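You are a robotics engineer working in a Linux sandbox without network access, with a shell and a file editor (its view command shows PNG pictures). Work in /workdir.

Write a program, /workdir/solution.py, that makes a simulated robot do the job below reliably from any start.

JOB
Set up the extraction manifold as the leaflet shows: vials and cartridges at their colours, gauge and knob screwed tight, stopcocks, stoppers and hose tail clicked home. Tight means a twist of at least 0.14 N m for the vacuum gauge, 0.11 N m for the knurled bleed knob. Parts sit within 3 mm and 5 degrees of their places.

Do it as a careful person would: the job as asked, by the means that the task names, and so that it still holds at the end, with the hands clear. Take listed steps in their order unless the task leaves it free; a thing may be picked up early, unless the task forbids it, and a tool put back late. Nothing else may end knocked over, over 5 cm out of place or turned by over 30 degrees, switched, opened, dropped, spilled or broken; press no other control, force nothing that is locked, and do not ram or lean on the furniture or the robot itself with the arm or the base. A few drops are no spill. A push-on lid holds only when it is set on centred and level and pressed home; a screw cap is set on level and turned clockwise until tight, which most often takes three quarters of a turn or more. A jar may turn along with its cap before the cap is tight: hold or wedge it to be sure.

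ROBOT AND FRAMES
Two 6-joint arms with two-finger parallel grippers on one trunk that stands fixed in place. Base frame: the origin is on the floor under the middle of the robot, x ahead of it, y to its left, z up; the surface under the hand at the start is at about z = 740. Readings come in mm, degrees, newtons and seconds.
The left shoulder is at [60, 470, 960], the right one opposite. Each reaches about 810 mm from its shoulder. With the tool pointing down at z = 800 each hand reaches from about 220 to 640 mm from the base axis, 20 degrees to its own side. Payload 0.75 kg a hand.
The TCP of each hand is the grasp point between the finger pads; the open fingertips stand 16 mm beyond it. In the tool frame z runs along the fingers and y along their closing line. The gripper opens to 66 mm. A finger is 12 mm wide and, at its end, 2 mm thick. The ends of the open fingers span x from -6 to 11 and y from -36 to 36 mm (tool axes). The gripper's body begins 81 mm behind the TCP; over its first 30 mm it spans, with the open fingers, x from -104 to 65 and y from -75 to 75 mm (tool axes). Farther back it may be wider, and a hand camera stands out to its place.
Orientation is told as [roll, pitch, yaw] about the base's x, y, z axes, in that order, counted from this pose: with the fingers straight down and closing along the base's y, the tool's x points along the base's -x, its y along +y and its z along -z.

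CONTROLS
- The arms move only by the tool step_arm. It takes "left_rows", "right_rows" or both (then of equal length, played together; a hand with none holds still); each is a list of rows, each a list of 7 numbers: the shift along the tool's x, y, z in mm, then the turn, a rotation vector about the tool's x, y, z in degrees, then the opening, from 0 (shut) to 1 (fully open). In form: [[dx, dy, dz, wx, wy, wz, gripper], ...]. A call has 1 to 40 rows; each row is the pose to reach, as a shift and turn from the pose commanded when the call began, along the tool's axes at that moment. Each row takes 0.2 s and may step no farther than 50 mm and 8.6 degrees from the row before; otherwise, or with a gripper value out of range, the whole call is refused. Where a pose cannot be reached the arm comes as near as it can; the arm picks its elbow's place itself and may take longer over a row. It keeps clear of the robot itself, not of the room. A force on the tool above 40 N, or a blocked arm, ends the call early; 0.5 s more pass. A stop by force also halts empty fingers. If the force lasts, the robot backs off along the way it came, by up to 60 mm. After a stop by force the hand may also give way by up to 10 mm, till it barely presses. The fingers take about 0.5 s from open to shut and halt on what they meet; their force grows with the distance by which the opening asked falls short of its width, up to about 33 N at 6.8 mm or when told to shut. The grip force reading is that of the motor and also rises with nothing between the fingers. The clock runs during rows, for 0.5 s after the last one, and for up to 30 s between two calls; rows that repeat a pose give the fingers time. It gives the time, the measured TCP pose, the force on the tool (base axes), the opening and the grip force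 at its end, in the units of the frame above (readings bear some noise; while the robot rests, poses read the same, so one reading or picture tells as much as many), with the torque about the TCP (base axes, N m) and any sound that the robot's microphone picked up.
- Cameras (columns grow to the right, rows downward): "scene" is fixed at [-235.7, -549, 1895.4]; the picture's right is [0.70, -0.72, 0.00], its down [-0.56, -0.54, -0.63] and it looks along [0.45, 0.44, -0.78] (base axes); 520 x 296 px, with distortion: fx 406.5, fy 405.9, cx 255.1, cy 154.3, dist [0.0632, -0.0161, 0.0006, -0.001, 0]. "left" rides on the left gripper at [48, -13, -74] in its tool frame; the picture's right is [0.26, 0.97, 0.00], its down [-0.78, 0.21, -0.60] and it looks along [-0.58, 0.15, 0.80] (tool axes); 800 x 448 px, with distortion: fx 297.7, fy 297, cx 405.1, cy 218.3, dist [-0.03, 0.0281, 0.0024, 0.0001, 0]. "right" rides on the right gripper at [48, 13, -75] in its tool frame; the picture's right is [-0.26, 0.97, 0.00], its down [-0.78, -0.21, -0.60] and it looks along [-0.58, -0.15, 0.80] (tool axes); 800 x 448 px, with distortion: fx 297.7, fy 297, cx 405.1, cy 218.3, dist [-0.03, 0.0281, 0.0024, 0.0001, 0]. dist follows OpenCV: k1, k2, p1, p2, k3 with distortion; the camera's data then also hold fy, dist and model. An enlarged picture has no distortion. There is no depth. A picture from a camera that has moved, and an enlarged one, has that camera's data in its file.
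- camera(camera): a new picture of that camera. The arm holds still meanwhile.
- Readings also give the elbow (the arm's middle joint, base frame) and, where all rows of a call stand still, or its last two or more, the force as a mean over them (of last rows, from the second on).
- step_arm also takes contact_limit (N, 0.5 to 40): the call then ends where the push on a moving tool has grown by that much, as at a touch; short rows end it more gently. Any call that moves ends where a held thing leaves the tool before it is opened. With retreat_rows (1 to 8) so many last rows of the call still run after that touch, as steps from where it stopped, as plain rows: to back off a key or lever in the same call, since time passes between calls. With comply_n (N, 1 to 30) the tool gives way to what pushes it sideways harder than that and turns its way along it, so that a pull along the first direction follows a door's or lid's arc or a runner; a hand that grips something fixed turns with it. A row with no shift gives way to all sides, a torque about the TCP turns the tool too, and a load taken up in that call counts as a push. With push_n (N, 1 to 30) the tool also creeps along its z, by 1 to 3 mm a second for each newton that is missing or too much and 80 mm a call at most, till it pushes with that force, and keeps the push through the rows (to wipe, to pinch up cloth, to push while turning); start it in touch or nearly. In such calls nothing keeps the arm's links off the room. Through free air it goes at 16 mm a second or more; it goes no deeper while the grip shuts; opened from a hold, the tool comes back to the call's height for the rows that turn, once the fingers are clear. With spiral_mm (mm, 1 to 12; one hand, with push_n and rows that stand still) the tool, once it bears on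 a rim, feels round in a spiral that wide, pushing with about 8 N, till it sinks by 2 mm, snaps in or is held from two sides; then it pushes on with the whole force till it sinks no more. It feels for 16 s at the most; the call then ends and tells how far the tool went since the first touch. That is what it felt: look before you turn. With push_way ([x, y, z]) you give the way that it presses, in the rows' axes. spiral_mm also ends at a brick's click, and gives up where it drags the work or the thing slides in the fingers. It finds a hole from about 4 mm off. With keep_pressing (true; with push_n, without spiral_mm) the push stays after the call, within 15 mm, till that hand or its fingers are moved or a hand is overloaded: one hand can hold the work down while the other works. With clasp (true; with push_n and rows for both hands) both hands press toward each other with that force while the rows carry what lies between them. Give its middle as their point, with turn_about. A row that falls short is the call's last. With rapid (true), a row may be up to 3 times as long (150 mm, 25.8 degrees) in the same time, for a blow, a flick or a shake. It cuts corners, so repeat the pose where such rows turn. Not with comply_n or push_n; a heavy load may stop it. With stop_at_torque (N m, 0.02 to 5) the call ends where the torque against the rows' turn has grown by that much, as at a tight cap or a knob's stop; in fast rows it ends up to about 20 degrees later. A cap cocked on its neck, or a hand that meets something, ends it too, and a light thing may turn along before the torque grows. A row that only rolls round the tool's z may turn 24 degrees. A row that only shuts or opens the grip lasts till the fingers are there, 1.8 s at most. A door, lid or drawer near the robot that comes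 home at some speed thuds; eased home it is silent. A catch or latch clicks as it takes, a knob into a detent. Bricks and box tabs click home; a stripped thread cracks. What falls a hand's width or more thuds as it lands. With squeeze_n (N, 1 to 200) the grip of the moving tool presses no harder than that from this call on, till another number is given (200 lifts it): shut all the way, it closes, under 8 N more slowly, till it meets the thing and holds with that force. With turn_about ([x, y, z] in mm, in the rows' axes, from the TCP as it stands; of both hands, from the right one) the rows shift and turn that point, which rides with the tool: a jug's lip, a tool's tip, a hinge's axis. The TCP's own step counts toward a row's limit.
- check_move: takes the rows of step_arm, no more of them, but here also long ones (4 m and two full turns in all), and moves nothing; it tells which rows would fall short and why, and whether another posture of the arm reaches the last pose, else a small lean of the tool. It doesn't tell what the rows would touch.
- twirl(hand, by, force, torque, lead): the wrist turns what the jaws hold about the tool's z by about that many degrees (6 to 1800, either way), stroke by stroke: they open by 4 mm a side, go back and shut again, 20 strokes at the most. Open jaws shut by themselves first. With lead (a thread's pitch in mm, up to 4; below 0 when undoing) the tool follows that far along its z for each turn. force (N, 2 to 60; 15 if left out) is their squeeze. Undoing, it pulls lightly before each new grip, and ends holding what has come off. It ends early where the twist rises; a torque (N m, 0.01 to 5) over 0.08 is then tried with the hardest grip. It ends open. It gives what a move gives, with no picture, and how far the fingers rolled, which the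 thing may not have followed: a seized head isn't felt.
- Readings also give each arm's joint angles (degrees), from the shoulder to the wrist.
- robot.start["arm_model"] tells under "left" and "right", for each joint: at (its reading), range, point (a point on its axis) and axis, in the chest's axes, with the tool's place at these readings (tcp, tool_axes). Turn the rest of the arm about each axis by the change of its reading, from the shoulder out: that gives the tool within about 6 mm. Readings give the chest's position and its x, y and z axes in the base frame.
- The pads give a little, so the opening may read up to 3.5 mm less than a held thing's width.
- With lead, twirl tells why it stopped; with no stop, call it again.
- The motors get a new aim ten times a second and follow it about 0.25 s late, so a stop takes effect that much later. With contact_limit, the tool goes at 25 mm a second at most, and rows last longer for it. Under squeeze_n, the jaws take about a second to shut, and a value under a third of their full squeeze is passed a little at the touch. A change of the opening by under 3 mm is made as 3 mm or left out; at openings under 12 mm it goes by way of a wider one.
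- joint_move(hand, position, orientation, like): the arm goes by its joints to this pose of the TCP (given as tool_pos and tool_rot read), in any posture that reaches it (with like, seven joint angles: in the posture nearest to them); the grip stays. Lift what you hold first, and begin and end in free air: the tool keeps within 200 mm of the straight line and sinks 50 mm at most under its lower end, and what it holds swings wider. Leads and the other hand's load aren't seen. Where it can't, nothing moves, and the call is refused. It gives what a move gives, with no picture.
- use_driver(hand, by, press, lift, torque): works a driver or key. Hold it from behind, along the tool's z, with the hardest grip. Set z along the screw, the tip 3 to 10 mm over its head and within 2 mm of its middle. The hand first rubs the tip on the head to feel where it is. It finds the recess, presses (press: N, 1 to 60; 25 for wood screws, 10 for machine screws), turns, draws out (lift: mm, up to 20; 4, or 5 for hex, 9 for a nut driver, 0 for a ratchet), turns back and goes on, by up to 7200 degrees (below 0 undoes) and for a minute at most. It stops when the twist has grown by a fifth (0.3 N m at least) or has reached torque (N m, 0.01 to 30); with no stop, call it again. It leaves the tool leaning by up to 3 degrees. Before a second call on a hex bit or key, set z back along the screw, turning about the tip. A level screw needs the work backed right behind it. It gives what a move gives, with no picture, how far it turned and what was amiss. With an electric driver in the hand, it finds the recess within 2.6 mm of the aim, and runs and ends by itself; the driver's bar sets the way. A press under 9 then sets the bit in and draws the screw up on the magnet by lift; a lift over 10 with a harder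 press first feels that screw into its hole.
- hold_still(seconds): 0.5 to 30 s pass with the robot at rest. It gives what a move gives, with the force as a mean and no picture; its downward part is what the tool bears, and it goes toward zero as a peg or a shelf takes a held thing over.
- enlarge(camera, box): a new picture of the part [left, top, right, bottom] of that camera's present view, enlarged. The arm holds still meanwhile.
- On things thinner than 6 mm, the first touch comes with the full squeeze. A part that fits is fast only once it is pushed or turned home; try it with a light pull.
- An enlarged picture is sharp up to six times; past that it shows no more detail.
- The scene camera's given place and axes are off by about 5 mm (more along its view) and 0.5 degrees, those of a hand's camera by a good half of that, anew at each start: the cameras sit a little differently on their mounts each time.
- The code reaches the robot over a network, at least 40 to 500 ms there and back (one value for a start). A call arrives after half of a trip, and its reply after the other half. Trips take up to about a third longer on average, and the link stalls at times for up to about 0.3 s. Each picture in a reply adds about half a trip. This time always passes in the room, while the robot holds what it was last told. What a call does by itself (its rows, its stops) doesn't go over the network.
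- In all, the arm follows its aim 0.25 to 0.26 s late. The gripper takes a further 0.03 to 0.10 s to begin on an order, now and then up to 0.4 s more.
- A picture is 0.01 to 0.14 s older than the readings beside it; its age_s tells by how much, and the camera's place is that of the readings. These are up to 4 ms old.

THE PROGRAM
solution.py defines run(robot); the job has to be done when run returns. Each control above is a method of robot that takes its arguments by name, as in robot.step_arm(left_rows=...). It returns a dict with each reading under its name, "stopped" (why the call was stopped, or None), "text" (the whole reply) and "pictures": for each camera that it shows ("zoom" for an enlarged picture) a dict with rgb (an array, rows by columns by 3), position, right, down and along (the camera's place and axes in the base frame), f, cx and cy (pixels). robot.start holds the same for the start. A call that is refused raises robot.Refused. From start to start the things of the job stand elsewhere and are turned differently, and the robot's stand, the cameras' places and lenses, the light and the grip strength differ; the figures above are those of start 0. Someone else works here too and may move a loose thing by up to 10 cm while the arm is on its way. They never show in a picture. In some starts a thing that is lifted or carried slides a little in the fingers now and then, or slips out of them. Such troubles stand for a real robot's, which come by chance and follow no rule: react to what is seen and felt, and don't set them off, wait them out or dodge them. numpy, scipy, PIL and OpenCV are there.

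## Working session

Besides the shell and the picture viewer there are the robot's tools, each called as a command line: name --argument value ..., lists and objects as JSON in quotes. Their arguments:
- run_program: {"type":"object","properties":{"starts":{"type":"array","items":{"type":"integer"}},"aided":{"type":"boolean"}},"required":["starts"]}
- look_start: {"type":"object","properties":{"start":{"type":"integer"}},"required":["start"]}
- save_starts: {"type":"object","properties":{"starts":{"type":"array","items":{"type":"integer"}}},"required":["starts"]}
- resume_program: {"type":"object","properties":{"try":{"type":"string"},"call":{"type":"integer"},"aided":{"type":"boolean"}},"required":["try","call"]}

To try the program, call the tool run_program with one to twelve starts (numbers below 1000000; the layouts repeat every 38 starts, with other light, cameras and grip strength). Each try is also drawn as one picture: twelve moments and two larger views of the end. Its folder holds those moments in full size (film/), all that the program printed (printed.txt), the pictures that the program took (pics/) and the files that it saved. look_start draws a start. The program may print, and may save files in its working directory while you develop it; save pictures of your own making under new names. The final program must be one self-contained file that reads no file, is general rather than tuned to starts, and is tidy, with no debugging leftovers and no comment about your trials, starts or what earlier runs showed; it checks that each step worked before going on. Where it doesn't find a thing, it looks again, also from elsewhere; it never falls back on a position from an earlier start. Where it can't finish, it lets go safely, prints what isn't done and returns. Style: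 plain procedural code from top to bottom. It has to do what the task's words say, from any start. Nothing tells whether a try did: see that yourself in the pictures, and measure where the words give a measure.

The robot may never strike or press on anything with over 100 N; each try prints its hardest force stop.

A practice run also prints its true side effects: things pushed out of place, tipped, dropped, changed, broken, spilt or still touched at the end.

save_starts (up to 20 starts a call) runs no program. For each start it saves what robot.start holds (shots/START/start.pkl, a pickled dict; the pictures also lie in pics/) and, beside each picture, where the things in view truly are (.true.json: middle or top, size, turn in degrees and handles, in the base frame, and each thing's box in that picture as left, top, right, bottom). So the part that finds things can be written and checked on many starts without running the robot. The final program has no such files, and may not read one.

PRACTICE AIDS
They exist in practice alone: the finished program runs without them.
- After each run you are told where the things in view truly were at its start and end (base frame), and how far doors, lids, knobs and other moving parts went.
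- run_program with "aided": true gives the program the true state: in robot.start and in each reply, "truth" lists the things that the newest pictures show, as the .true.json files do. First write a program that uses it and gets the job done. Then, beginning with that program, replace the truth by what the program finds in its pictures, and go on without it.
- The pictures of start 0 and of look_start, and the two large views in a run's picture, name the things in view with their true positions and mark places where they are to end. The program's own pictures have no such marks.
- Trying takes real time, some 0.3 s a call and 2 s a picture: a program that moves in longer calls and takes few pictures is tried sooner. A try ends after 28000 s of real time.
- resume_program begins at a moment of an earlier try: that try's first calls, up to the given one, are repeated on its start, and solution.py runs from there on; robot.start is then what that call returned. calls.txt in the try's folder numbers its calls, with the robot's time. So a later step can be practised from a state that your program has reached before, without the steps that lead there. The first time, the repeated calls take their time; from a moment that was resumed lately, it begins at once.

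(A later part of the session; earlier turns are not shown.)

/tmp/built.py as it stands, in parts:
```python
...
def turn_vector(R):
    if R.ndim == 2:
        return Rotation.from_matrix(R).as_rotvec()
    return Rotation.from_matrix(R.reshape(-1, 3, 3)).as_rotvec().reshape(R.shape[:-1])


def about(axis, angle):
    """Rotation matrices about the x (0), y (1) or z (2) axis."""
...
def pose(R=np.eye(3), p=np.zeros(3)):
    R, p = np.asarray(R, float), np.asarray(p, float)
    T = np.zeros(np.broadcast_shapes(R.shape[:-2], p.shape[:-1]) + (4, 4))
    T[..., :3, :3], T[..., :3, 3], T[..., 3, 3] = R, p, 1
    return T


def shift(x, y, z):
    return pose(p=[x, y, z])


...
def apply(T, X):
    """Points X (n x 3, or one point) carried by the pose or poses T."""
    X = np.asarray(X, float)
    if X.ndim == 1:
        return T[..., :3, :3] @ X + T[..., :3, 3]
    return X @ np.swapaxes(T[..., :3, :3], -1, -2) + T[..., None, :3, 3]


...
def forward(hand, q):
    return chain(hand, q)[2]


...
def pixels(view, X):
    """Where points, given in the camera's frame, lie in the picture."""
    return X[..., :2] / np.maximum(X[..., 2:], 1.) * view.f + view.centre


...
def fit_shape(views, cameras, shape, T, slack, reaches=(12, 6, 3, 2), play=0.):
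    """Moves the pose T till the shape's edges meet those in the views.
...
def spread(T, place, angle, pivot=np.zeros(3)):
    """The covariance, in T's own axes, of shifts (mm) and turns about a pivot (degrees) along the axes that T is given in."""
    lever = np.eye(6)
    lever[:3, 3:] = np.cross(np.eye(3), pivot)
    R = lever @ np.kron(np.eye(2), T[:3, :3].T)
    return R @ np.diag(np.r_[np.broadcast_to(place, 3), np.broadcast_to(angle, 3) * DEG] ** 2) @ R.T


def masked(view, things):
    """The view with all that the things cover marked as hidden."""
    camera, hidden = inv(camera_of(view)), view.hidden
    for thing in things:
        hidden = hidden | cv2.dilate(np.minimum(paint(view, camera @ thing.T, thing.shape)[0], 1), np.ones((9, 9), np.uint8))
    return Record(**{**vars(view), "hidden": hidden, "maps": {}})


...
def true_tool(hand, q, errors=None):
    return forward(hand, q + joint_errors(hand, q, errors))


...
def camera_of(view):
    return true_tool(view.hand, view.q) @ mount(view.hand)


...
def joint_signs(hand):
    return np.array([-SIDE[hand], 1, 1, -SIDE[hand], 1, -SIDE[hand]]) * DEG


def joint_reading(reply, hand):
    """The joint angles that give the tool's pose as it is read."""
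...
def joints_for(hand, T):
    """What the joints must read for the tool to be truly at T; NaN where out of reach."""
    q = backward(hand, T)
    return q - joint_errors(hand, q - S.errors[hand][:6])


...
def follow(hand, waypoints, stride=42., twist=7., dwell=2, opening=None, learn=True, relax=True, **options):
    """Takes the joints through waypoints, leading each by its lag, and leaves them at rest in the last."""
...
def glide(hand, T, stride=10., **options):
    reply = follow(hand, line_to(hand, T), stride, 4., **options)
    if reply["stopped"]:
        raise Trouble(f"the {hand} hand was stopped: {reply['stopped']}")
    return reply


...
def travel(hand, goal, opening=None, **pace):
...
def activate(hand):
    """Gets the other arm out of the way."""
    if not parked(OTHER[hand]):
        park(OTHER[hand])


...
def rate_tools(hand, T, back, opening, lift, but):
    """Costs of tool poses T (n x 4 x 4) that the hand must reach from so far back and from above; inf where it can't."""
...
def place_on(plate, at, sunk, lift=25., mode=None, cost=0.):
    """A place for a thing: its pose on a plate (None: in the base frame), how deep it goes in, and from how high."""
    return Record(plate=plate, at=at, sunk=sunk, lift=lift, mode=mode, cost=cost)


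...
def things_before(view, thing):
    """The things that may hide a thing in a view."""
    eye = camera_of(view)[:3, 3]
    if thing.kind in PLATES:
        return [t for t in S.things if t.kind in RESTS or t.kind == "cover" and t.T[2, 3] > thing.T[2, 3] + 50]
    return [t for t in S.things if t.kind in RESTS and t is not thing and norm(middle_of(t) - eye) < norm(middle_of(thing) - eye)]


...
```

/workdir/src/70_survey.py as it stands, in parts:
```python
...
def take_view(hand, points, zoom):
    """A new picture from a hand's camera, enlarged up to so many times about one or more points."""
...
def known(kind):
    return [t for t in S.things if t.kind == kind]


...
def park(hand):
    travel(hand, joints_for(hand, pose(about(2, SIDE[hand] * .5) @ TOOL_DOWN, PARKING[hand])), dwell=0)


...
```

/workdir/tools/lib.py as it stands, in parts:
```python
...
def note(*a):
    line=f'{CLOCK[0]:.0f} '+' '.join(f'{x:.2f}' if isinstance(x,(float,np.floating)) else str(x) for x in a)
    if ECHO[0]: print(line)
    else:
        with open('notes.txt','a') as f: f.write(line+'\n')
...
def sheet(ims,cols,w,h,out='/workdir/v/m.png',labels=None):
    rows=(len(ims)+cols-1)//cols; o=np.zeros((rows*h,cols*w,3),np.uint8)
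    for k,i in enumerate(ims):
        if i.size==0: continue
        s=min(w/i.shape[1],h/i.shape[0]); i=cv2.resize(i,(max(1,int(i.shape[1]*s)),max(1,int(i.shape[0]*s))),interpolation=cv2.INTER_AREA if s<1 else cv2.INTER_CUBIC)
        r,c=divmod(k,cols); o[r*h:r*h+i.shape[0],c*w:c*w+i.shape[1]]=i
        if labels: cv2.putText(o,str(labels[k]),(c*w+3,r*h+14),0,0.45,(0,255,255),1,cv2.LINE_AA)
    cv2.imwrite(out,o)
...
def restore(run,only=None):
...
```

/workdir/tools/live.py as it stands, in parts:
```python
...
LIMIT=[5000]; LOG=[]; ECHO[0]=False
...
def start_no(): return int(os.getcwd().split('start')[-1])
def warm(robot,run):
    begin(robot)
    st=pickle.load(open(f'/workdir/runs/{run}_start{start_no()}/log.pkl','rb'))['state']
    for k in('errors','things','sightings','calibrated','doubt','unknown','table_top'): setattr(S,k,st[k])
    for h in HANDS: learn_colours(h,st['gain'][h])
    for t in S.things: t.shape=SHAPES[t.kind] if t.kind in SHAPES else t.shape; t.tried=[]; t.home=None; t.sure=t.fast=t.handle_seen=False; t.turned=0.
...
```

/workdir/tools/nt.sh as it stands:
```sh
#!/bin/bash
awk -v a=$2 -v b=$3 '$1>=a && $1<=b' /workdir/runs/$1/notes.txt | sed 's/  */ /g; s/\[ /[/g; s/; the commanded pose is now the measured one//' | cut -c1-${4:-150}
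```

```bash
cd /workdir; cat > solution.py <<'EOF'
import sys; sys.path.insert(0,'/workdir/tools')
from live import *
@guarded
def run(robot):
    n=start_no(); LIMIT[0]=600
    warm(robot,'W')
    cover=known('cover')[0]; rng=np.random.default_rng(1)
    goal=place_on(cover,shift(0,0,95),0)
    for hand in (('right','left') if n==0 else ('right',)):
        activate(hand)
        G=shift(PAD_MIDDLE,0,12)@pose(about(1,np.pi+40*DEG))@shift(0,0,-30)
        Ts=np.array([cover.T@shift(x,0,PORT_TOP+22)@A@inv(G) for x in (-84,84) for A in AZIMUTHS])
        cost=rate_tools(hand,Ts,20,12,25,[]); note(hand,cost.min())
        if not np.isfinite(cost.min()): continue
        T=Ts[cost.argmin()]; point=(T@G)[:3,3]-22*EZ
        travel(hand,joints_for(hand,T),12)
        q0=joints_for(hand,T)
        for k in range(26):
            S.tag='hyst'
            d=rng.choice([-1,1],6)*DEG*np.array([1,.8,1,2,2,2])
            if k%2==0: follow(hand,np.array([q0+d]),10,4,dwell=1,learn=False); follow(hand,np.array([q0]),10,4,dwell=3,relax=k%4==0)
            else: glide(hand,shift(*rng.uniform(-6,6,2),rng.uniform(-14,8))@T,dwell=3)
            take_view(hand,point,1.3)
        park(hand)
EOF
python tools/mock.py 0; sed -n '1,60p' src/70_survey.py
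```

```text
cpu 3 calls 71 MB 117
mock time 114


# ------------------------------------------------------------------ looking about

PICTURE = np.array([800, 448])
CLEAR_RAY = unit([0, -.42, 1])  # a line of sight, in the camera's frame, that passes well over the fingertips


def take_view(hand, points, zoom):
    """A new picture from a hand's camera, enlarged up to so many times about one or more points."""
    uv = pixels(S.lens[hand], apply(inv(tool(hand) @ mount(hand)), np.atleast_2d(points)))
    zoom = min(zoom, *(.72 * PICTURE / (np.ptp(uv, axis=0) + 1)))
    if zoom < 1.15:
        picture = S.robot.camera(camera=hand)["pictures"][hand]
    else:
        size = PICTURE / zoom
        corner = np.clip((uv.min(0) + uv.max(0) - size) / 2, 0, PICTURE - size)
        picture = S.robot.enlarge(camera=hand, box=np.r_[corner, corner + size].astype(int).tolist())["pictures"]["zoom"]
    q = backward_near(hand, picture_pose(picture) @ inv(S.given_mount[hand]), S.q[hand])
    return make_view(hand, picture, q if np.isfinite(q).all() else S.q[hand], S.width[hand])


def viewpoints(hand, point, distances, steepest=50, count=500, but=()):
    """Joint angles from which the camera has a free sight of a point, and the directions that it looks in."""
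    slant = steepest * DEG * np.sqrt(S.random.uniform(0, 1, count))
    R = (about(2, S.random.uniform(-np.pi, np.pi, count)) @ about(1, slant) @ about(2, S.random.uniform(-np.pi, np.pi, count))
         @ TOOL_DOWN @ swing(mount(hand)[:3, :3] @ CLEAR_RAY, EZ))
    sight = R @ mount(hand)[:3, :3] @ CLEAR_RAY
    eye = point - sight * S.random.uniform(*distances, count)[:, None]
    q = joints_for(hand, pose(R, eye - R @ mount(hand)[:3, 3]))
    good = np.flatnonzero((leeway(q) > 4 * DEG) & (abs(q[:, 3]) < 110 * DEG))
    if len(good):
        line = np.linspace(point - 25 * sight[good], eye[good], 30, axis=1)
        good = good[(room_at(hand, q[good]) > 30) & (clearance(line, 0, obstacles(*S.unknown, *but)) > 4)]
    return q[good], sight[good]


def effort(hand, q):
    return (abs(q - S.q[hand]) * [2, 2, 1.5, 1, 1, .7]).max(-1)


def got_to(hand, q):
    try:
        travel(hand, q, dwell=1)
    except Trouble as trouble:
        note("!!", trouble)
        return False
    return True


def view_point(hand, point, distances, zoom, unlike=(), steepest=50, but=(), best=0):
    """Looks at a point from a handy place, in a direction unlike those given. None if the arm can't."""
    q, sight = viewpoints(hand, point, distances, steepest, but=but)
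    cost = effort(hand, q) + (5 if best else 1.5) * abs(angle_between(sight, -EZ) - best * DEG)
    for earlier in unlike:
        cost = cost + 8 * np.maximum(40 * DEG - angle_between(sight, earlier), 0)
    for k in cost.argsort()[:3]:
        if got_to(hand, q[k]):
            view = take_view(hand, point, zoom)
            view.sight = sight[k]
```

run_program --starts '[0,3]'

```text
start 0: the program ran to its end; ended at 116 s after 71 calls; force stops 0; side effects: none; picture: runs/024_start0/film.png
truly, at the start (base frame, mm): glass manifold chamber middle [436.0, 187.0, 797.0], turned 65.0 degrees; vial carrier middle [283.0, 522.0, 788.0], turned -91.0 degrees; manifold cover middle [618.0, 541.0, 772.0], turned -147.0 degrees; red collection vial middle [382.0, 501.0, 786.0], turned 145.0 degrees; red extraction cartridge middle [442.0, -133.0, 790.0], turned -95.0 degrees; yellow collection vial middle [409.0, 657.0, 786.0], turned 171.0 degrees; yellow extraction cartridge middle [667.0, -170.0, 782.0], turned 42.0 degrees; green collection vial middle [391.0, 412.0, 786.0], turned -88.0 degrees; green extraction cartridge middle [544.0, -97.0, 782.0], turned -31.0 degrees; blue collection vial middle [448.0, 540.0, 786.0], turned -27.0 degrees; blue extraction cartridge middle [535.0, -164.0, 782.0], turned -137.0 degrees; stopcock middle [382.0, -84.0, 769.0], turned -95.0 degrees; stopcock middle [378.0, -127.0, 769.0], turned -95.0 degrees; stopcock middle [375.0, -171.0, 769.0], turned -95.0 degrees; stopcock middle [556.0, -351.0, 745.0], turned -31.0 degrees; port stopper middle [326.0, -79.0, 763.0], turned -95.0 degrees
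truly, at the end (base frame, mm): glass manifold chamber middle [436.0, 187.0, 797.0], turned 65.0 degrees; vial carrier middle [283.0, 522.0, 788.0], turned -91.0 degrees; manifold cover middle [618.0, 541.0, 772.0], turned -147.0 degrees; red collection vial middle [382.0, 501.0, 786.0], turned 145.0 degrees; red extraction cartridge middle [442.0, -133.0, 790.0], turned -95.0 degrees; yellow collection vial middle [409.0, 657.0, 786.0], turned 171.0 degrees; yellow extraction cartridge middle [667.0, -170.0, 782.0], turned 42.0 degrees; green collection vial middle [391.0, 412.0, 786.0], turned -88.0 degrees; green extraction cartridge middle [544.0, -97.0, 782.0], turned -31.0 degrees; blue collection vial middle [448.0, 540.0, 786.0], turned -27.0 degrees; blue extraction cartridge middle [535.0, -164.0, 782.0], turned -137.0 degrees; stopcock middle [382.0, -84.0, 769.0], turned -95.0 degrees; stopcock middle [378.0, -127.0, 769.0], turned -95.0 degrees; stopcock middle [375.0, -171.0, 769.0], turned -95.0 degrees; stopcock middle [556.0, -351.0, 745.0], turned -31.0 degrees; port stopper middle [326.0, -79.0, 763.0], turned -95.0 degrees
cpu 3 calls 71 MB 118

start 3: the program ran to its end; ended at 9 s after 4 calls; force stops 0; side effects: none; picture: runs/024_start3/film.png
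truly, at the start (base frame, mm): glass manifold chamber middle [492.0, 68.0, 797.0], turned -90.0 degrees; vial carrier middle [264.0, 417.0, 788.0], turned -91.0 degrees; manifold cover middle [642.0, 477.0, 772.0], turned -173.0 degrees; red collection vial middle [402.0, 388.0, 786.0], turned -64.0 degrees; red extraction cartridge middle [693.0, -208.0, 782.0], turned 168.0 degrees; yellow collection vial middle [499.0, 579.0, 786.0], turned -174.0 degrees; yellow extraction cartridge middle [505.0, -321.0, 790.0], turned -90.0 degrees; green collection vial middle [314.0, 215.0, 786.0], turned -116.0 degrees; green extraction cartridge middle [369.0, -40.0, 782.0], turned 47.0 degrees; blue collection vial middle [369.0, 464.0, 786.0], turned -93.0 degrees; blue extraction cartridge middle [610.0, -245.0, 782.0], turned -176.0 degrees; stopcock middle [406.0, -123.0, 745.0], turned 179.0 degrees; stopcock middle [441.0, -233.0, 769.0], turned -90.0 degrees; stopcock middle [441.0, -277.0, 769.0], turned -90.0 degrees; stopcock middle [428.0, -414.0, 745.0], turned -10.0 degrees; port stopper middle [385.0, -189.0, 763.0], turned -90.0 degrees
truly, at the end (base frame, mm): glass manifold chamber middle [492.0, 68.0, 797.0], turned -90.0 degrees; vial carrier middle [264.0, 417.0, 788.0], turned -91.0 degrees; manifold cover middle [642.0, 477.0, 772.0], turned -173.0 degrees; red collection vial middle [402.0, 388.0, 786.0], turned -64.0 degrees; red extraction cartridge middle [693.0, -208.0, 782.0], turned 168.0 degrees; yellow collection vial middle [499.0, 579.0, 786.0], turned -174.0 degrees; yellow extraction cartridge middle [505.0, -321.0, 790.0], turned -90.0 degrees; green collection vial middle [314.0, 215.0, 786.0], turned -116.0 degrees; green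 extraction cartridge middle [369.0, -40.0, 782.0], turned 47.0 degrees; blue collection vial middle [369.0, 464.0, 786.0], turned -93.0 degrees; blue extraction cartridge middle [610.0, -245.0, 782.0], turned -176.0 degrees; stopcock middle [406.0, -123.0, 745.0], turned 179.0 degrees; stopcock middle [441.0, -233.0, 769.0], turned -90.0 degrees; stopcock middle [441.0, -277.0, 769.0], turned -90.0 degrees; stopcock middle [428.0, -414.0, 745.0], turned -10.0 degrees; port stopper middle [385.0, -189.0, 763.0], turned -90.0 degrees
cpu 1 calls 4 MB 119
```

```bash
cd /workdir; cat > tools/t_hyst.py <<'EOF'
import sys; sys.path.insert(0,'/workdir/tools')
from lib import *
D,V=restore(sys.argv[1]); L=D['log']; kind=sys.argv[2]; P=known(kind)[0]; ECHO[0]=False
for hand in HANDS:
    rows=[]
    for v in V:
        if v.hand!=hand or v.tag!='hyst': continue
        C=camera_of(v); w=masked(v,things_before(v,P))
        fit=fit_shape([w],[C],P.shape,P.T,spread(P.T,5,3),(16,8,4,2,2))
        # commanded aims from the log
        q=[joint_reading(l[2],hand) for l in L[:v.call] if l[0]=='step_arm' and l[1].get(hand+'_rows')]
        moved=q[-1]-q[-2]
        rows.append((v,fit,moved))
    if not rows: continue
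    v0=rows[0][0]; spot=apply(inv(P.T),apply(true_tool(hand,v0.q),[0,0,50])); 
    E=[];M=[]
    for v,fit,m in rows:
        e=np.r_[apply(fit.T,spot)-apply(P.T,spot),turn_vector(fit.T[:3,:3]@P.T[:3,:3].T)/DEG]; E.append(e); M.append(m)
        print(v.n,round(fit.share,2),e,'moved',m/DEG)
    E=np.array(E); M=np.sign(M); print('sd',E.std(0))
    A=np.c_[M,np.ones(len(M))]; x=np.linalg.lstsq(A,E,rcond=None)[0]; print(x,'\nleft',(E-A@x).std(0))
EOF
python tools/t_hyst.py 024_start0 cover
```

```text
0 0.96 [-1.51  1.95  0.17  0.08  0.14 -0.25] moved [ 0.9  -0.85 -0.41 -1.95  1.68  1.81]
1 0.97 [-1.41  1.89  0.1   0.1   0.2  -0.17] moved [-0.03  0.82 -1.99 -0.11  0.91  0.6 ]
2 0.96 [-1.5   1.9   0.14  0.11  0.21 -0.21] moved [ 1.03  0.71 -1.16 -1.93 -2.01 -1.7 ]
3 0.96 [-1.63  1.77  0.08  0.02  0.12 -0.25] moved [-0.5   0.92 -0.34 -0.28 -0.03 -1.01]
4 0.96 [-1.45  1.67  0.3   0.05  0.11 -0.24] moved [-0.96  0.68 -1.43  1.98  2.27 -1.64]
5 0.97 [-1.38  1.74  0.31  0.11  0.16 -0.21] moved [ 0.65  1.   -1.71  0.17  0.1   0.63]
6 0.97 [-1.44  1.71  0.3   0.11  0.18 -0.19] moved [-0.98  0.29 -0.89  1.95  1.99 -2.28]
7 0.97 [-1.55  1.88  0.09  0.09  0.18 -0.22] moved [ 0.17  0.23 -1.11  0.18  0.79  1.31]
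8 0.96 [-1.52  1.9   0.11  0.12  0.19 -0.23] moved [ 0.91  1.06 -1.66 -1.98 -1.7   2.24]
9 0.96 [-1.41  1.84  0.25  0.08  0.13 -0.22] moved [-0.25 -0.06 -0.61 -0.09  0.99  0.09]
10 0.97 [-1.31  1.51  0.34  0.09  0.17 -0.19] moved [-1.04 -0.39 -1.71 -2.01 -1.55 -1.99]
11 0.97 [-1.55  1.74  0.31  0.1   0.19 -0.21] moved [-0.19  0.37 -1.58 -0.08  0.86  0.5 ]
12 0.97 [-1.63  1.68  0.07  0.05  0.1  -0.24] moved [ 1.07  0.8   0.59  1.81  2.45 -1.79]
13 0.97 [-1.4   1.55  0.36  0.1   0.18 -0.19] moved [-0.7  -0.54  1.07 -0.39 -0.29 -1.12]
14 0.96 [-1.4   1.52  0.54  0.1   0.22 -0.16] moved [ 0.88 -0.56  1.05 -1.79 -2.2   1.57]
15 0.97 [-1.33  1.71  0.31  0.01  0.13 -0.22] moved [-0.36  1.4  -2.27 -0.27  0.75  0.55]
16 0.96 [-1.32  1.9   0.08  0.05  0.11 -0.25] moved [ 0.69 -0.72 -1.17  2.13 -2.27 -2.1 ]
17 0.96 [-1.5   1.79  0.27  0.11  0.23 -0.14] moved [ 0.85  0.49 -0.94 -0.04  0.47  0.96]
18 0.97 [-1.33  1.67  0.28  0.11  0.21 -0.16] moved [ 0.8   1.06 -1.54 -1.73 -1.82  1.85]
19 0.97 [-1.35  1.88  0.14  0.09  0.14 -0.27] moved [-0.12 -0.38  2.14 -0.39 -1.31 -1.06]
20 0.97 [-1.37  1.4   0.25  0.12  0.19 -0.2 ] moved [ 1.08 -0.81 -1.11  1.94 -1.99  2.04]
21 0.96 [-1.39  1.81  0.26  0.09  0.16 -0.25] moved [-0.08 -0.24  2.12  0.12 -1.58 -0.78]
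22 0.96 [-1.26  1.87  0.2   0.12  0.2  -0.19] moved [ 0.92 -1.   -0.5  -1.74  1.5   1.71]
23 0.96 [-1.43  1.82  0.23  0.04  0.1  -0.27] moved [ 0.1   0.57  1.35 -0.22 -1.15 -0.7 ]
24 0.97 [-1.4   1.75  0.2   0.11  0.2  -0.18] moved [-0.88 -0.58  0.82  1.92  1.98  2.41]
25 0.96 [-1.31  1.73  0.34  0.07  0.18 -0.2 ] moved [-0.48  1.02 -0.94 -0.12 -0.06 -0.67]
sd [0.1  0.14 0.11 0.03 0.04 0.03]
[[-0.02  0.04 -0.03  0.   -0.   -0.01]
 [-0.04  0.   -0.01 -0.01  0.    0.  ]
 [-0.02 -0.01  0.02 -0.    0.    0.  ]
 [ 0.   -0.04 -0.01  0.   -0.   -0.  ]
 [-0.03  0.06 -0.02 -0.01 -0.01 -0.01]
 [ 0.01 -0.04  0.03  0.01  0.02  0.02]
 [-1.43  1.74  0.24  0.09  0.16 -0.21]] 
left [0.08 0.12 0.1  0.03 0.03 0.03]
```

```bash
cd /workdir; grep -n "stopcock" runs/023_start3/notes.txt | head -3; python - <<'EOF'
import sys; sys.path.insert(0,'/workdir/tools')
from lib import *
D,V=restore('023_start3',[])
print([(v.n,round(v.t)) for v in V[5:20]])
EOF
bash tools/nt.sh 023_start3 75 190 150 | grep -v arrive | head -70
```

```text
22:69   inspect stopcock [ 439. -279.  769.] [('plugged', 0.95), ('plugged', 0.93), ('plugged', 0.58)]
23:69 seen stopcock plugged 0.95 [ 439. -278.  770.] 0
24:69   off stopcock [ 315.72  -46.17 -122.12   -0.21    0.47    0.65]
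[(5, 62), (6, 69), (7, 79), (8, 92), (9, 97), (10, 97), (11, 149), (12, 156), (13, 161), (14, 167), (15, 178), (16, 183), (17, 183), (18, 212), (19, 215)]
79 handle -5.00 0.61 0.43
79 refit stopcock 0.87 0.87 183 [-1.23 -0.19 -0.21] [-0.73 -0.53 0.72] [0.01 -0.02 1. 750.61]
89 closed 10.50 of 11.90 12.60
90 closed 10.20 of 11.90 30.30
92 handle 0.00 0.70 0.33
92 grip stopcock 0 0.84 186 [0.04 -1.01 0.96] [4.63 -0.99 4. ]
92 turn 0.52
97 handle 0.00 0.70 0.40
97 grip stopcock 0 0.81 189 [-0.02 0.09 0.27] [-0.55 -0.06 -0.19]
97 plate cover 0.89 403 [1.02 -3.09 2.08 -0.09 0.72 0.48] sd [0.12 0.07 0.11 0.03]
103 sink 0 [1.17 2.34 8.04] [9.2, 8.9, 11.3] 10.20
104 sink 5 [0.78 1.48 8.09] [-2.4, -3.6, 9.1] 10.20
106 sink 10 [0.84 1.41 7.97] [-0.9, -1.1, 15.7] 10.20
106 missed 7.97 [-0.32 0.13]
117 sink 0 [1.59 1.64 8.1 ] [1.4, 0.2, 6.6] 10.20
119 sink 5 [1.83 1.89 7.94] [-0.8, -1.6, 9.8] 10.20
120 sink 10 [1.93 1.91 7.78] [-1.0, -0.9, 17.8] 10.20
120 missed 7.78 [0.16 1.7 ]
130 sink 0 [0.31 0.39 7.89] [3.5, 3.9, 7.1] 10.20
131 sink 5 [0.56 0.62 7.81] [-2.4, -1.1, 9.3] 10.20
133 sink 10 [0.88 0.74 7.55] [-10.1, -10.7, 13.6] 10.20
133 missed 7.55 [-1.41 -1.2 ]
140 sink 0 [2.2 0.94 6.79] [-3.0, -2.4, 6.4] 10.20
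142 sink 5 [1.68 -0.56 1.04] [-4.2, -3.0, 7.6] 10.20
143 press 14 [0.44 0.73 -0.97] [-2.4, -3.2, 19.6] 10.20
145 >> 77 step_arm heard: snap
145 press 19 [0.92 0.83 -2.13] [-0.3, 0.4, 25.4] 10.20
149 handle 0.00 0.70 0.51
149 refit stopcock 0.79 0.79 183 [-0.36 0.89 0.27] [-0.8 -0.93 -0.51] [0.01 -0.02 1. 872. ]
149 off stopcock [-0.89 -0.36 0.27 -0.79 -0.93 -0.63]
149 DONE stopcock
161 handle 5.00 1.30 0.46
161 inspect stopcock [439. -234. 768.] [('plugged', 0.96), ('plugged', 0.94), ('lying', 0.28)]
161 seen stopcock plugged 0.96 [439. -234. 769.] 0
161 off stopcock [314.91 -46.11 -120.31 0.18 -0.34 -0.32]
161 plan stopcock right tilt 40 height 34.50 grip 2.86 take 4.81 total 6.86 direct 6.86 False
167 handle -10.00 0.64 0.34
167 refit stopcock 0.88 0.88 187 [-0.81 0.38 0.13] [-1.03 -0.38 1.46] [0.01 -0.02 1. 750.1 ]
174 closed 10.80 of 11.90 11.80
175 closed 10.20 of 11.90 29.70
178 handle 0.00 0.70 0.37
178 grip stopcock 0 0.83 192 [1.3 -0.09 -0.41] [2.45 1.62 3.76]
178 turn 1.28
183 handle 0.00 0.70 0.41
183 grip stopcock 0 0.85 191 [-0.02 0.11 0.34] [-0.99 -0.13 -0.79]
183 plate cover 0.89 379 [-0.81 -0.47 0.03 -0.01 -0.03 -0.08] sd [0.17 0.08 0.12 0.04]
189 sink 0 [-0.17 0.88 7.61] [-2.1, -3.1, 5.0] 10.20
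190 sink 0 [0.71 1.58 7.56] [2.9, 2.6, 8.2] 10.20
```

```bash
cd /workdir; cat > /tmp/a.py <<'EOF'
import sys; sys.path.insert(0,'/workdir/tools')
from lib import *
run=sys.argv[1]; ns=[int(a) for a in sys.argv[2:]]
D,V=restore(run,[n+k for n in ns for k in (0,1)]); ims=[]
for n in ns:
    v=V[n]; nxt=V[n+1]; kind,grip=v.held; C=camera_of(v)
    P=[T for k,T in nxt.T.values() if k=='cover'][0]
    Tp=true_tool(v.hand,v.q)@grip
    K=5; uv=pixels(v,apply(inv(C)@Tp,[0,0,-3])); o=np.clip(uv-[80,90],0,None).astype(int)
    im=cv2.resize(v.rgb[o[1]:o[1]+180,o[0]:o[0]+160,::-1],None,fx=K,fy=K,interpolation=cv2.INTER_CUBIC)
    for T,sh,col in((Tp,SHAPES[kind],(0,255,0)),(P,SHAPES['cover'][:-1],(255,0,255))):
        for p in sh:
            X=pixels(v,apply(inv(C)@T,p.points)); H=cv2.convexHull((((X-o+.5)*K-.5)*16).clip(-1e6,1e6).astype(np.int32)); cv2.polylines(im,[H],True,col,1,cv2.LINE_AA,4)
    ims.append(im)
sheet(ims,len(ims),800,900)
EOF
python /tmp/a.py 023_start3 10 17
```

```text
(no output)
```

View /workdir/v/m.png

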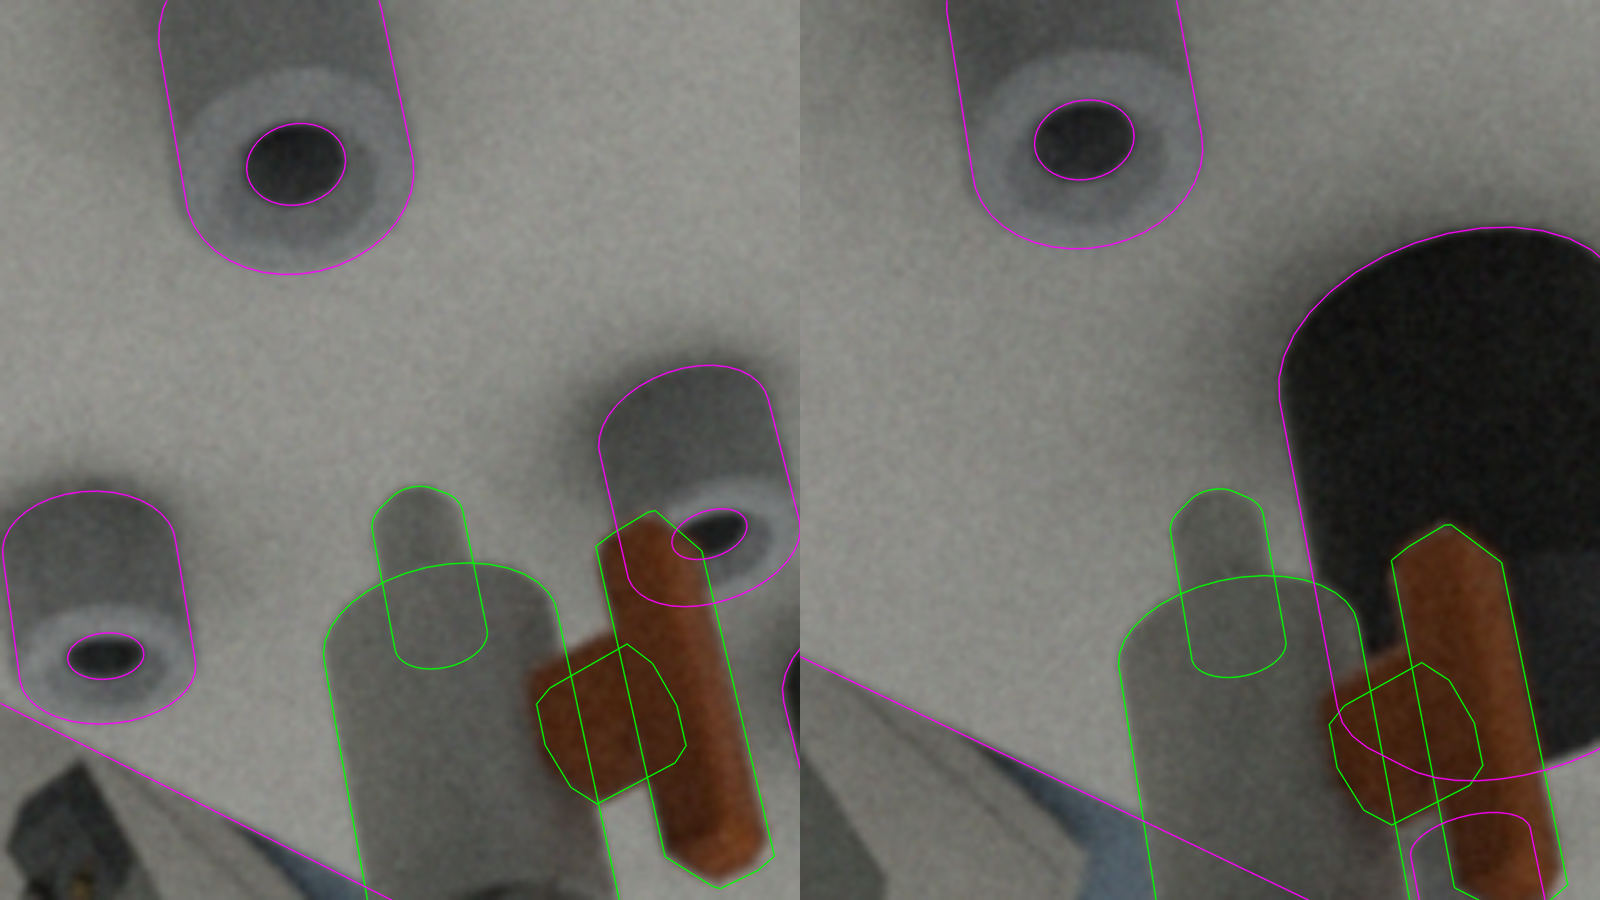

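```bash
cd /workdir; python - <<'EOF'
import sys; sys.path.insert(0,'/workdir/tools')
from lib import *
D,V=restore('023_start0',[])
print([(v.n,round(v.t)) for v in V[12:28]])
EOF
python /tmp/a.py 023_start0 17 24;  bash tools/nt.sh 023_start0 150 250 150 | head -70
```

```text
[(12, 111), (13, 116), (14, 127), (15, 139), (16, 148), (17, 148), (18, 210), (19, 215), (20, 222), (21, 232), (22, 244), (23, 253), (24, 253), (25, 294), (26, 298), (27, 302)]
153 arrive [0.46 -0.17 0.03]
155 sink 0 [0.24 1.08 8.74] [-3.7, -5.9, 4.4] 10.90
156 sink 5 [0.16 0.96 8.72] [-7.6, -8.0, 7.6] 10.90
158 sink 10 [0.23 0.86 8.72] [-0.7, -1.8, 13.6] 10.90
158 missed 8.72 [-0.46 0.17]
165 arrive [-0.75 -0.26 0.9 ]
167 arrive [0.64 -0.05 -0.98]
169 sink 0 [-0.21 0.45 8.65] [4.1, 1.7, 6.7] 10.90
170 sink 5 [-0.13 0.41 8.7 ] [-13.8, -16.7, 5.7] 10.90
172 sink 10 [-0.01 0.46 8.7 ] [-10.0, -12.4, 13.9] 10.90
172 missed 8.70 [0.36 -0.95]
179 arrive [-0.51 1.21 3.03]
181 arrive [-0.11 0.37 1. ]
182 sink 0 [0.44 0.79 8.57] [11.7, 9.6, 10.7] 10.90
184 sink 5 [0.32 0.72 8.73] [-12.6, -13.7, 5.0] 10.90
186 sink 10 [0.37 0.69 8.7 ] [-11.3, -13.0, 11.6] 10.90
186 missed 8.70 [-0.39 1.63]
192 arrive [0.95 0.7 1.54]
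194 arrive [0.55 0.77 1.75]
196 arrive [0.29 -0.31 -0.1 ]
198 sink 0 [0.47 0.3 4.87] [1.0, 1.0, 3.4] 10.90
199 sink 0 [0.54 0.14 3.76] [3.6, 4.5, 4.0] 10.90
201 sink 0 [0.55 0.54 1.9 ] [12.4, 11.4, 7.9] 10.90
203 press 14 [0.19 0.02 -0.09] [3.6, 3.7, 20.9] 10.90
204 >> 97 step_arm heard: snap
204 press 19 [0.57 -0.28 -1.3 ] [-0.2, -1.7, 26.7] 10.90
210 handle 0.00 0.70 0.30
210 refit stopcock 0.81 0.81 182 [0.1 -0.27 0.33] [-0.38 0.42 -1.93] [-0.01 -0.01 1. 871.74]
210 off stopcock [-0.21 -0.2 0.33 -0.38 0.42 -1.96]
210 DONE stopcock
222 handle 0.00 1.40 0.38
222 inspect stopcock [383. -125. 769.] [('plugged', 0.95), ('plugged', 0.93), ('plugged', 0.21)]
222 seen stopcock plugged 0.95 [383. -125. 771.] 0
222 off stopcock [-211.57 -86.53 -120.9 -0.03 0.1 -160. ]
222 plan stopcock right tilt 40 height 34.50 grip 2.86 take 4.98 total 7.07 direct 7.07 False
232 handle 0.00 0.70 0.39
232 refit stopcock 0.78 0.78 191 [-0.26 1.28 -0.05] [-0.08 0.36 1.46] [-0. 0. 1. 751.7]
237 arrive [-0.44 -0.49 -0.38]
239 closed 10.90 of 11.90 13.70
241 closed 10.40 of 11.90 28.80
244 handle 0.00 0.70 0.52
244 grip stopcock 0 0.68 208 [2.12 -1.49 -3.16] [1.64 1.21 0.98]
244 turn 1.33
```

View /workdir/v/m.png

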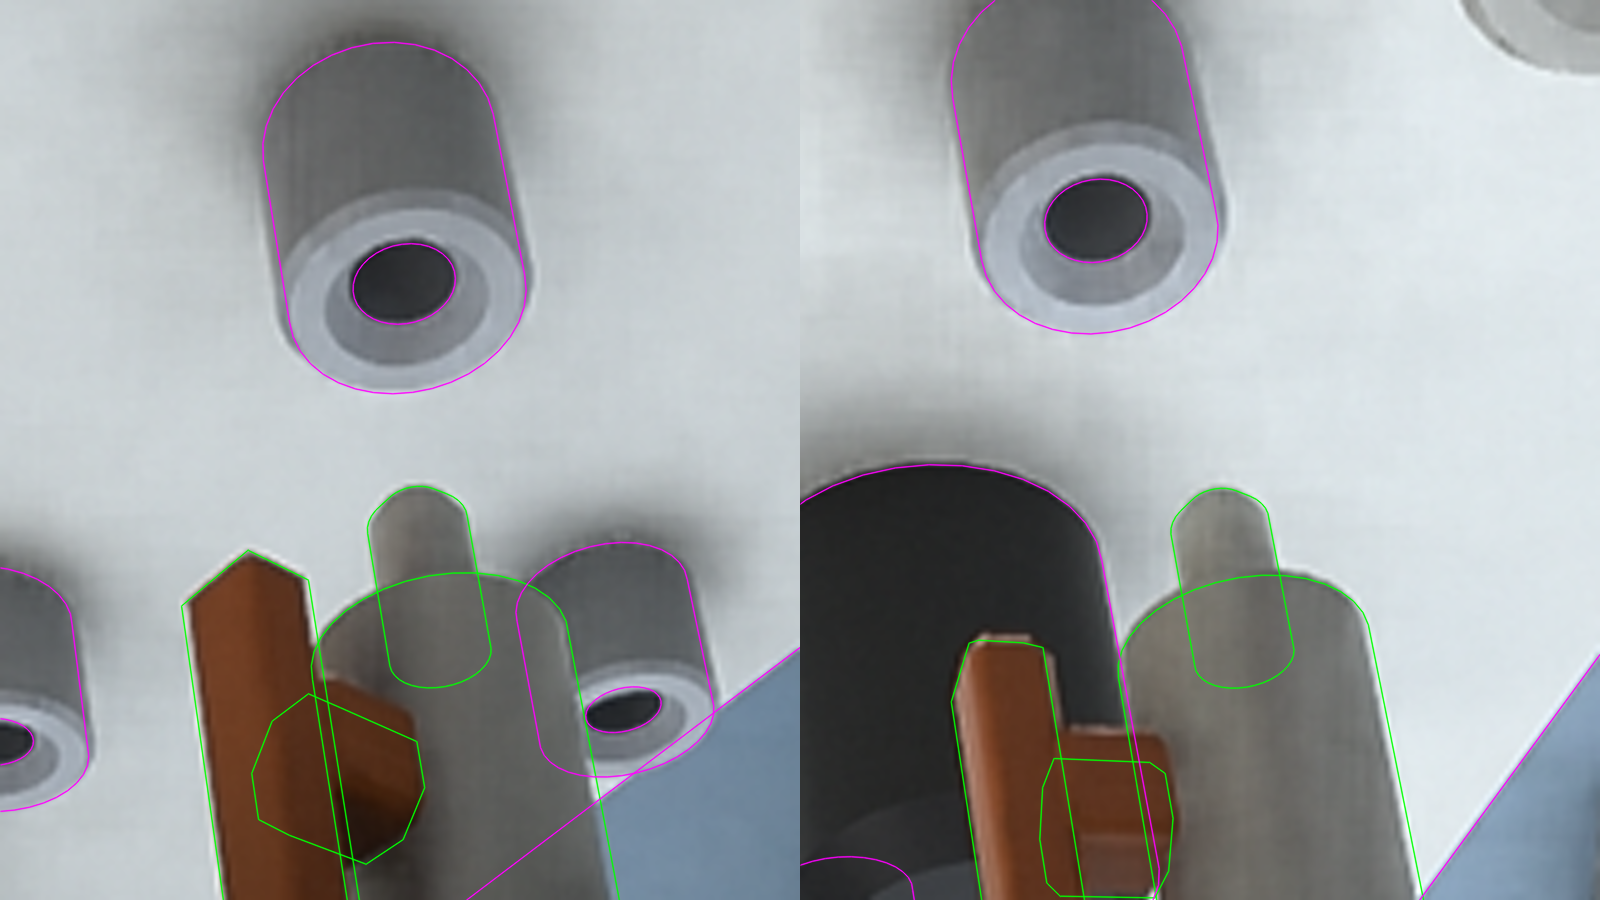

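```bash
cd /workdir; cat > /tmp/b.py <<'EOF'
import sys; sys.path.insert(0,'/workdir/tools')
from lib import *
for run in sys.argv[1:]:
    D,V=restore(run,[]); L=D['log']
    for h in HANDS:
        E=[]
        for v in V:
            if v.hand!=h: continue
            r=[l[2] for l in L[:v.call] if h+'_tool_pos' in l[2]][-1]
            E.append(gap(forward(h,joint_reading(r,h)),forward(h,v.q))*[1,1,1,57.3,57.3,57.3])
        if E: print(run,h,len(E),np.median(E,0),np.std(E,0))
    print([k for k in L[V[3].call-1][2]])
EOF
python /tmp/b.py 023_start0 023_start3 023_start14 023_start8 023_start7; grep -n "given_mount" src/*.py
```

```text
023_start0 left 37 [-1.    0.42 -0.01 -0.06 -0.12 -0.04] [0.4  0.46 0.39 0.07 0.07 0.04]
023_start0 right 59 [-0.18  1.73 -0.53  0.   -0.16  0.06] [1.25 1.15 0.68 0.08 0.06 0.05]
['stopped', 'text', 'taken']
023_start3 left 94 [-0.46 -0.11  0.01 -0.01 -0.1  -0.  ] [0.44 0.44 0.26 0.06 0.06 0.05]
023_start3 right 121 [-1.5  -0.31 -0.38  0.07 -0.05 -0.  ] [1.07 1.05 0.65 0.06 0.06 0.05]
['stopped', 'text', 'taken']
023_start14 left 59 [-0.27  0.08 -0.06 -0.05  0.01 -0.03] [0.34 0.3  0.22 0.04 0.04 0.03]
023_start14 right 9 [ 0.11  0.23 -0.16  0.02  0.01 -0.  ] [0.79 0.7  0.39 0.09 0.03 0.03]
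['stopped', 'text', 'taken']
023_start8 left 74 [-0.15 -0.65  0.01  0.12 -0.02 -0.05] [0.36 0.39 0.24 0.08 0.07 0.04]
023_start8 right 95 [-1.56  1.46 -0.17  0.15 -0.11  0.07] [0.79 1.13 0.74 0.07 0.09 0.06]
['stopped', 'text', 'taken']
023_start7 left 23 [0.67 0.15 0.03 0.02 0.03 0.02] [0.46 0.29 0.15 0.05 0.05 0.03]
023_start7 right 4 [ 1.87 -0.3  -0.09  0.07  0.07  0.01] [0.2  1.13 0.22 0.06 0.02 0.02]
['stopped', 'text', '1.48 times; it has an f, cx and cy of its own']
src/40_calib.py:21:    return S.given_mount[hand] @ nudge((S.errors[hand] if errors is None else errors)[9:])
src/70_survey.py:19:    q = backward_near(hand, picture_pose(picture) @ inv(S.given_mount[hand]), S.q[hand])
src/70_survey.py:241:    S.given_mount = {h: inv(tool_reading(start, h)) @ picture_pose(start["pictures"][h]) for h in HANDS}
```

```bash
cd /workdir; cat > /tmp/b.py <<'EOF'
import sys; sys.path.insert(0,'/workdir/tools')
from lib import *
run,h=sys.argv[1:3]
D,V=restore(run,[]); L=D['log']
for v in [v for v in V if v.hand==h][:int(sys.argv[3])]:
    k,kw,r,_=[l for l in L[:v.call] if h+'_tool_pos' in l[2]][-1]
    q=joint_reading(r,h); raw=np.array(r[h+'_joint angles'],float)[[0,1,3,4,5,6]]*joint_signs(h)
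    print(v.n,round(v.f/298,1),gap(forward(h,q),forward(h,v.q))[:3],'dq',(v.q-q)/DEG,'q-raw',(q-raw)/DEG,'q',(q/DEG).round())
EOF
python /tmp/b.py 023_start0 right 24; python /tmp/b.py 024_start0 left 10
```

```text
12 3.4 [-2.01  2.15 -1.37] dq [-0.47  0.12 -0.11 -0.6   0.41  0.13] q-raw [-0.04  0.02  0.01 -0.02 -0.02 -0.01] q [ 25.  16. 119.  63.  43.  97.]
13 3.4 [-1.09  0.47 -0.96] dq [-0.1  -0.07 -0.19 -0.29  0.33  0.27] q-raw [ 0.02  0.04  0.01 -0.   -0.01  0.02] q [ 46.  19. 111.  12.  27.  65.]
14 3.1 [-0.86  0.43  0.14] dq [-0.06  0.06 -0.17 -0.09  0.12 -0.07] q-raw [ 0.02 -0.03 -0.01 -0.03 -0.02  0.03] q [ 67.  46.  77. -43.  73. 117.]
15 2.9 [-0.93  0.15  0.21] dq [-0.07  0.03 -0.09 -0.09  0.1  -0.04] q-raw [ 0.01 -0.01 -0.02 -0.01  0.01  0.04] q [ 65.  44.  75. -42.  75. 115.]
16 2.9 [ 0.34  3.25 -1.21] dq [-0.03 -1.11  2.02  0.34 -0.73 -0.53] q-raw [ 0.03  0.03 -0.04  0.06 -0.03  0.  ] q [ 48.  48.  47.  36.  74. -77.]
17 1.5 [ 0.26  3.24 -1.3 ] dq [-0.03 -1.13  2.03  0.35 -0.74 -0.54] q-raw [ 0.03  0.03 -0.04  0.06 -0.03  0.  ] q [ 48.  48.  47.  36.  74. -77.]
18 3.1 [ 0.3   3.26 -1.05] dq [-0.07 -1.25  2.32  0.27 -0.79 -0.63] q-raw [-0.01 -0.   -0.03  0.04 -0.03  0.01] q [ 46.  52.  40.  38.  82. -83.]
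19 3.4 [-1.28  3.53  0.34] dq [-0.29 -0.84  1.44  0.07 -0.46 -0.16] q-raw [ 0.03 -0.    0.03  0.    0.03  0.03] q [  52.   52.   39.  -10.  107. -153.]
20 3.4 [ 1.72  2.66 -0.5 ] dq [-0.04 -0.67  1.    0.03 -0.18  0.02] q-raw [-0.05  0.01  0.02  0.05  0.    0.05] q [ 31.  43.  61.  21.  93. -57.]
21 3.1 [-1.66  0.92  0.56] dq [-0.19  0.02 -0.12 -0.11  0.15 -0.23] q-raw [-0.    0.02 -0.03 -0.02  0.02  0.01] q [ 62.  53.  60. -33.  94. 132.]
22 3.0 [-1.73  0.87  0.68] dq [-0.2   0.02 -0.11 -0.12  0.15 -0.21] q-raw [ 0.04 -0.05 -0.03 -0.01  0.04  0.  ] q [ 60.  50.  67. -34.  90. 131.]
23 2.9 [ 0.87  2.56 -1.37] dq [ 0.02 -0.94  1.72  0.4  -0.68 -0.44] q-raw [-0.02  0.02 -0.02  0.   -0.02  0.  ] q [ 51.  48.  47.  32.  60. -57.]
24 1.5 [ 0.8   2.44 -1.47] dq [ 0.01 -0.94  1.7   0.4  -0.68 -0.44] q-raw [-0.02  0.02 -0.02  0.   -0.02  0.  ] q [ 51.  48.  47.  32.  60. -57.]
25 3.1 [ 0.86  2.91 -1.35] dq [ 0.04 -0.85  1.53  0.44 -0.61 -0.41] q-raw [-0.04  0.03 -0.05  0.06 -0.07  0.02] q [ 50.  43.  57.  34.  56. -62.]
26 3.4 [ 0.67  3.4  -0.23] dq [-0.13 -0.75  1.17  0.09 -0.29 -0.12] q-raw [-0.01  0.06  0.04  0.    0.   -0.02] q [ 31.  41.  59.  12.  99. -89.]
27 3.4 [-0.74  3.4   0.62] dq [-0.15 -0.75  1.16  0.16 -0.35  0.06] q-raw [ 0.06 -0.03 -0.    0.03 -0.    0.03] q [  58.   46.   63.  -22.   96. -114.]
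28 3.1 [-0.09  0.18 -0.35] dq [ 0.07 -0.   -0.08 -0.15  0.09  0.15] q-raw [ 0.02 -0.03 -0.06 -0.01  0.   -0.  ] q [43. 29. 98. -2. 54. 46.]
29 3.4 [-0.42  0.13 -0.18] dq [ 0.03  0.01 -0.07 -0.15  0.01  0.15] q-raw [ 0.07  0.    0.03  0.05 -0.01  0.06] q [43. 30. 98. -2. 54. 48.]
30 3.3 [-2.58  1.57 -0.11] dq [-0.25  0.05 -0.13 -0.27  0.22 -0.07] q-raw [ 0.03  0.03 -0.03 -0.   -0.02  0.01] q [ 50.  40.  78.  -2.  62. 125.]
31 1.5 [-2.58  1.58 -0.11] dq [-0.25  0.05 -0.13 -0.27  0.21 -0.08] q-raw [ 0.03  0.03 -0.03 -0.   -0.02  0.01] q [ 50.  40.  78.  -2.  62. 125.]
32 3.1 [-2.18  1.25 -0.52] dq [-0.24  0.03 -0.17 -0.11  0.28 -0.13] q-raw [ 0.03 -0.01  0.    0.   -0.02  0.01] q [ 49.  38.  79.  -1.  62. 122.]
38 3.4 [ 0.42  0.6  -0.52] dq [ 0.05 -0.18  0.23  0.05 -0.13  0.08] q-raw [-0.02 -0.04 -0.01  0.01 -0.    0.  ] q [ 10.  22. 101.   9.  42. -19.]
39 3.4 [-1.21  0.51  0.43] dq [-0.04  0.26 -0.39 -0.15  0.11 -0.05] q-raw [-0.01  0.02  0.04 -0.03 -0.02 -0.01] q [ 27.  42.  62. -20.  84.  62.]
40 3.2 [ 0.67  1.37 -1.49] dq [-0.18 -0.22  0.46  0.18  0.16 -0.32] q-raw [-0.03 -0.06 -0.02  0.04  0.03  0.04] q [  -7.   39.  108.   79.   46. -135.]
0 1.3 [-0.76  1.1   0.09] dq [-0.   -0.19  0.34  0.03  0.02 -0.04] q-raw [ 0.06 -0.01 -0.01  0.01  0.01 -0.04] q [ -10.   47.   67.   33.   88. -125.]
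1 1.3 [-0.98  0.59 -0.02] dq [ 0.03 -0.15  0.21  0.05  0.05  0.03] q-raw [ 0.03  0.01  0.   -0.    0.02 -0.04] q [ -10.   48.   65.   32.   89. -125.]
2 1.3 [-1.06  1.1   0.44] dq [ 0.06 -0.18  0.32  0.    0.06 -0.01] q-raw [-0.07 -0.03 -0.09  0.01  0.   -0.02] q [ -10.   47.   67.   33.   88. -125.]
3 1.3 [-0.49  1.32  0.19] dq [ 0.   -0.19  0.34 -0.07  0.02 -0.07] q-raw [ 0.03 -0.01 -0.03  0.02 -0.02 -0.03] q [ -11.   48.   66.   32.   88. -126.]
4 1.3 [-0.29  0.8   0.25] dq [-0.   -0.16  0.32  0.   -0.1  -0.24] q-raw [ 0.01  0.02  0.01 -0.03  0.01 -0.05] q [ -10.   47.   66.   33.   88. -125.]
5 1.3 [-0.71  0.76 -0.18] dq [-0.   -0.13  0.18  0.02  0.1   0.03] q-raw [ 0.06  0.02  0.    0.04  0.01 -0.02] q [ -10.   48.   64.   33.   89. -124.]
6 1.3 [-0.99  0.99  0.07] dq [ 0.02 -0.14  0.22  0.02  0.14  0.01] q-raw [-0.03  0.   -0.09  0.04 -0.01 -0.02] q [ -10.   47.   66.   33.   88. -125.]
7 1.3 [-0.85  0.98 -0.08] dq [ 0.01 -0.21  0.31  0.01  0.02  0.02] q-raw [ 0.04  0.03 -0.    0.02 -0.02 -0.01] q [ -10.   47.   65.   33.   89. -124.]
8 1.3 [-0.7   1.05  0.12] dq [ 0.01 -0.17  0.29 -0.02  0.04 -0.03] q-raw [ 0.03  0.04  0.04  0.01  0.02 -0.  ] q [ -10.   47.   66.   33.   88. -125.]
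9 1.3 [-0.68  0.94 -0.3 ] dq [-0.02 -0.17  0.23  0.01  0.08 -0.01] q-raw [ 0.08  0.08  0.03  0.02  0.01 -0.01] q [ -11.   47.   66.   32.   89. -125.]
```

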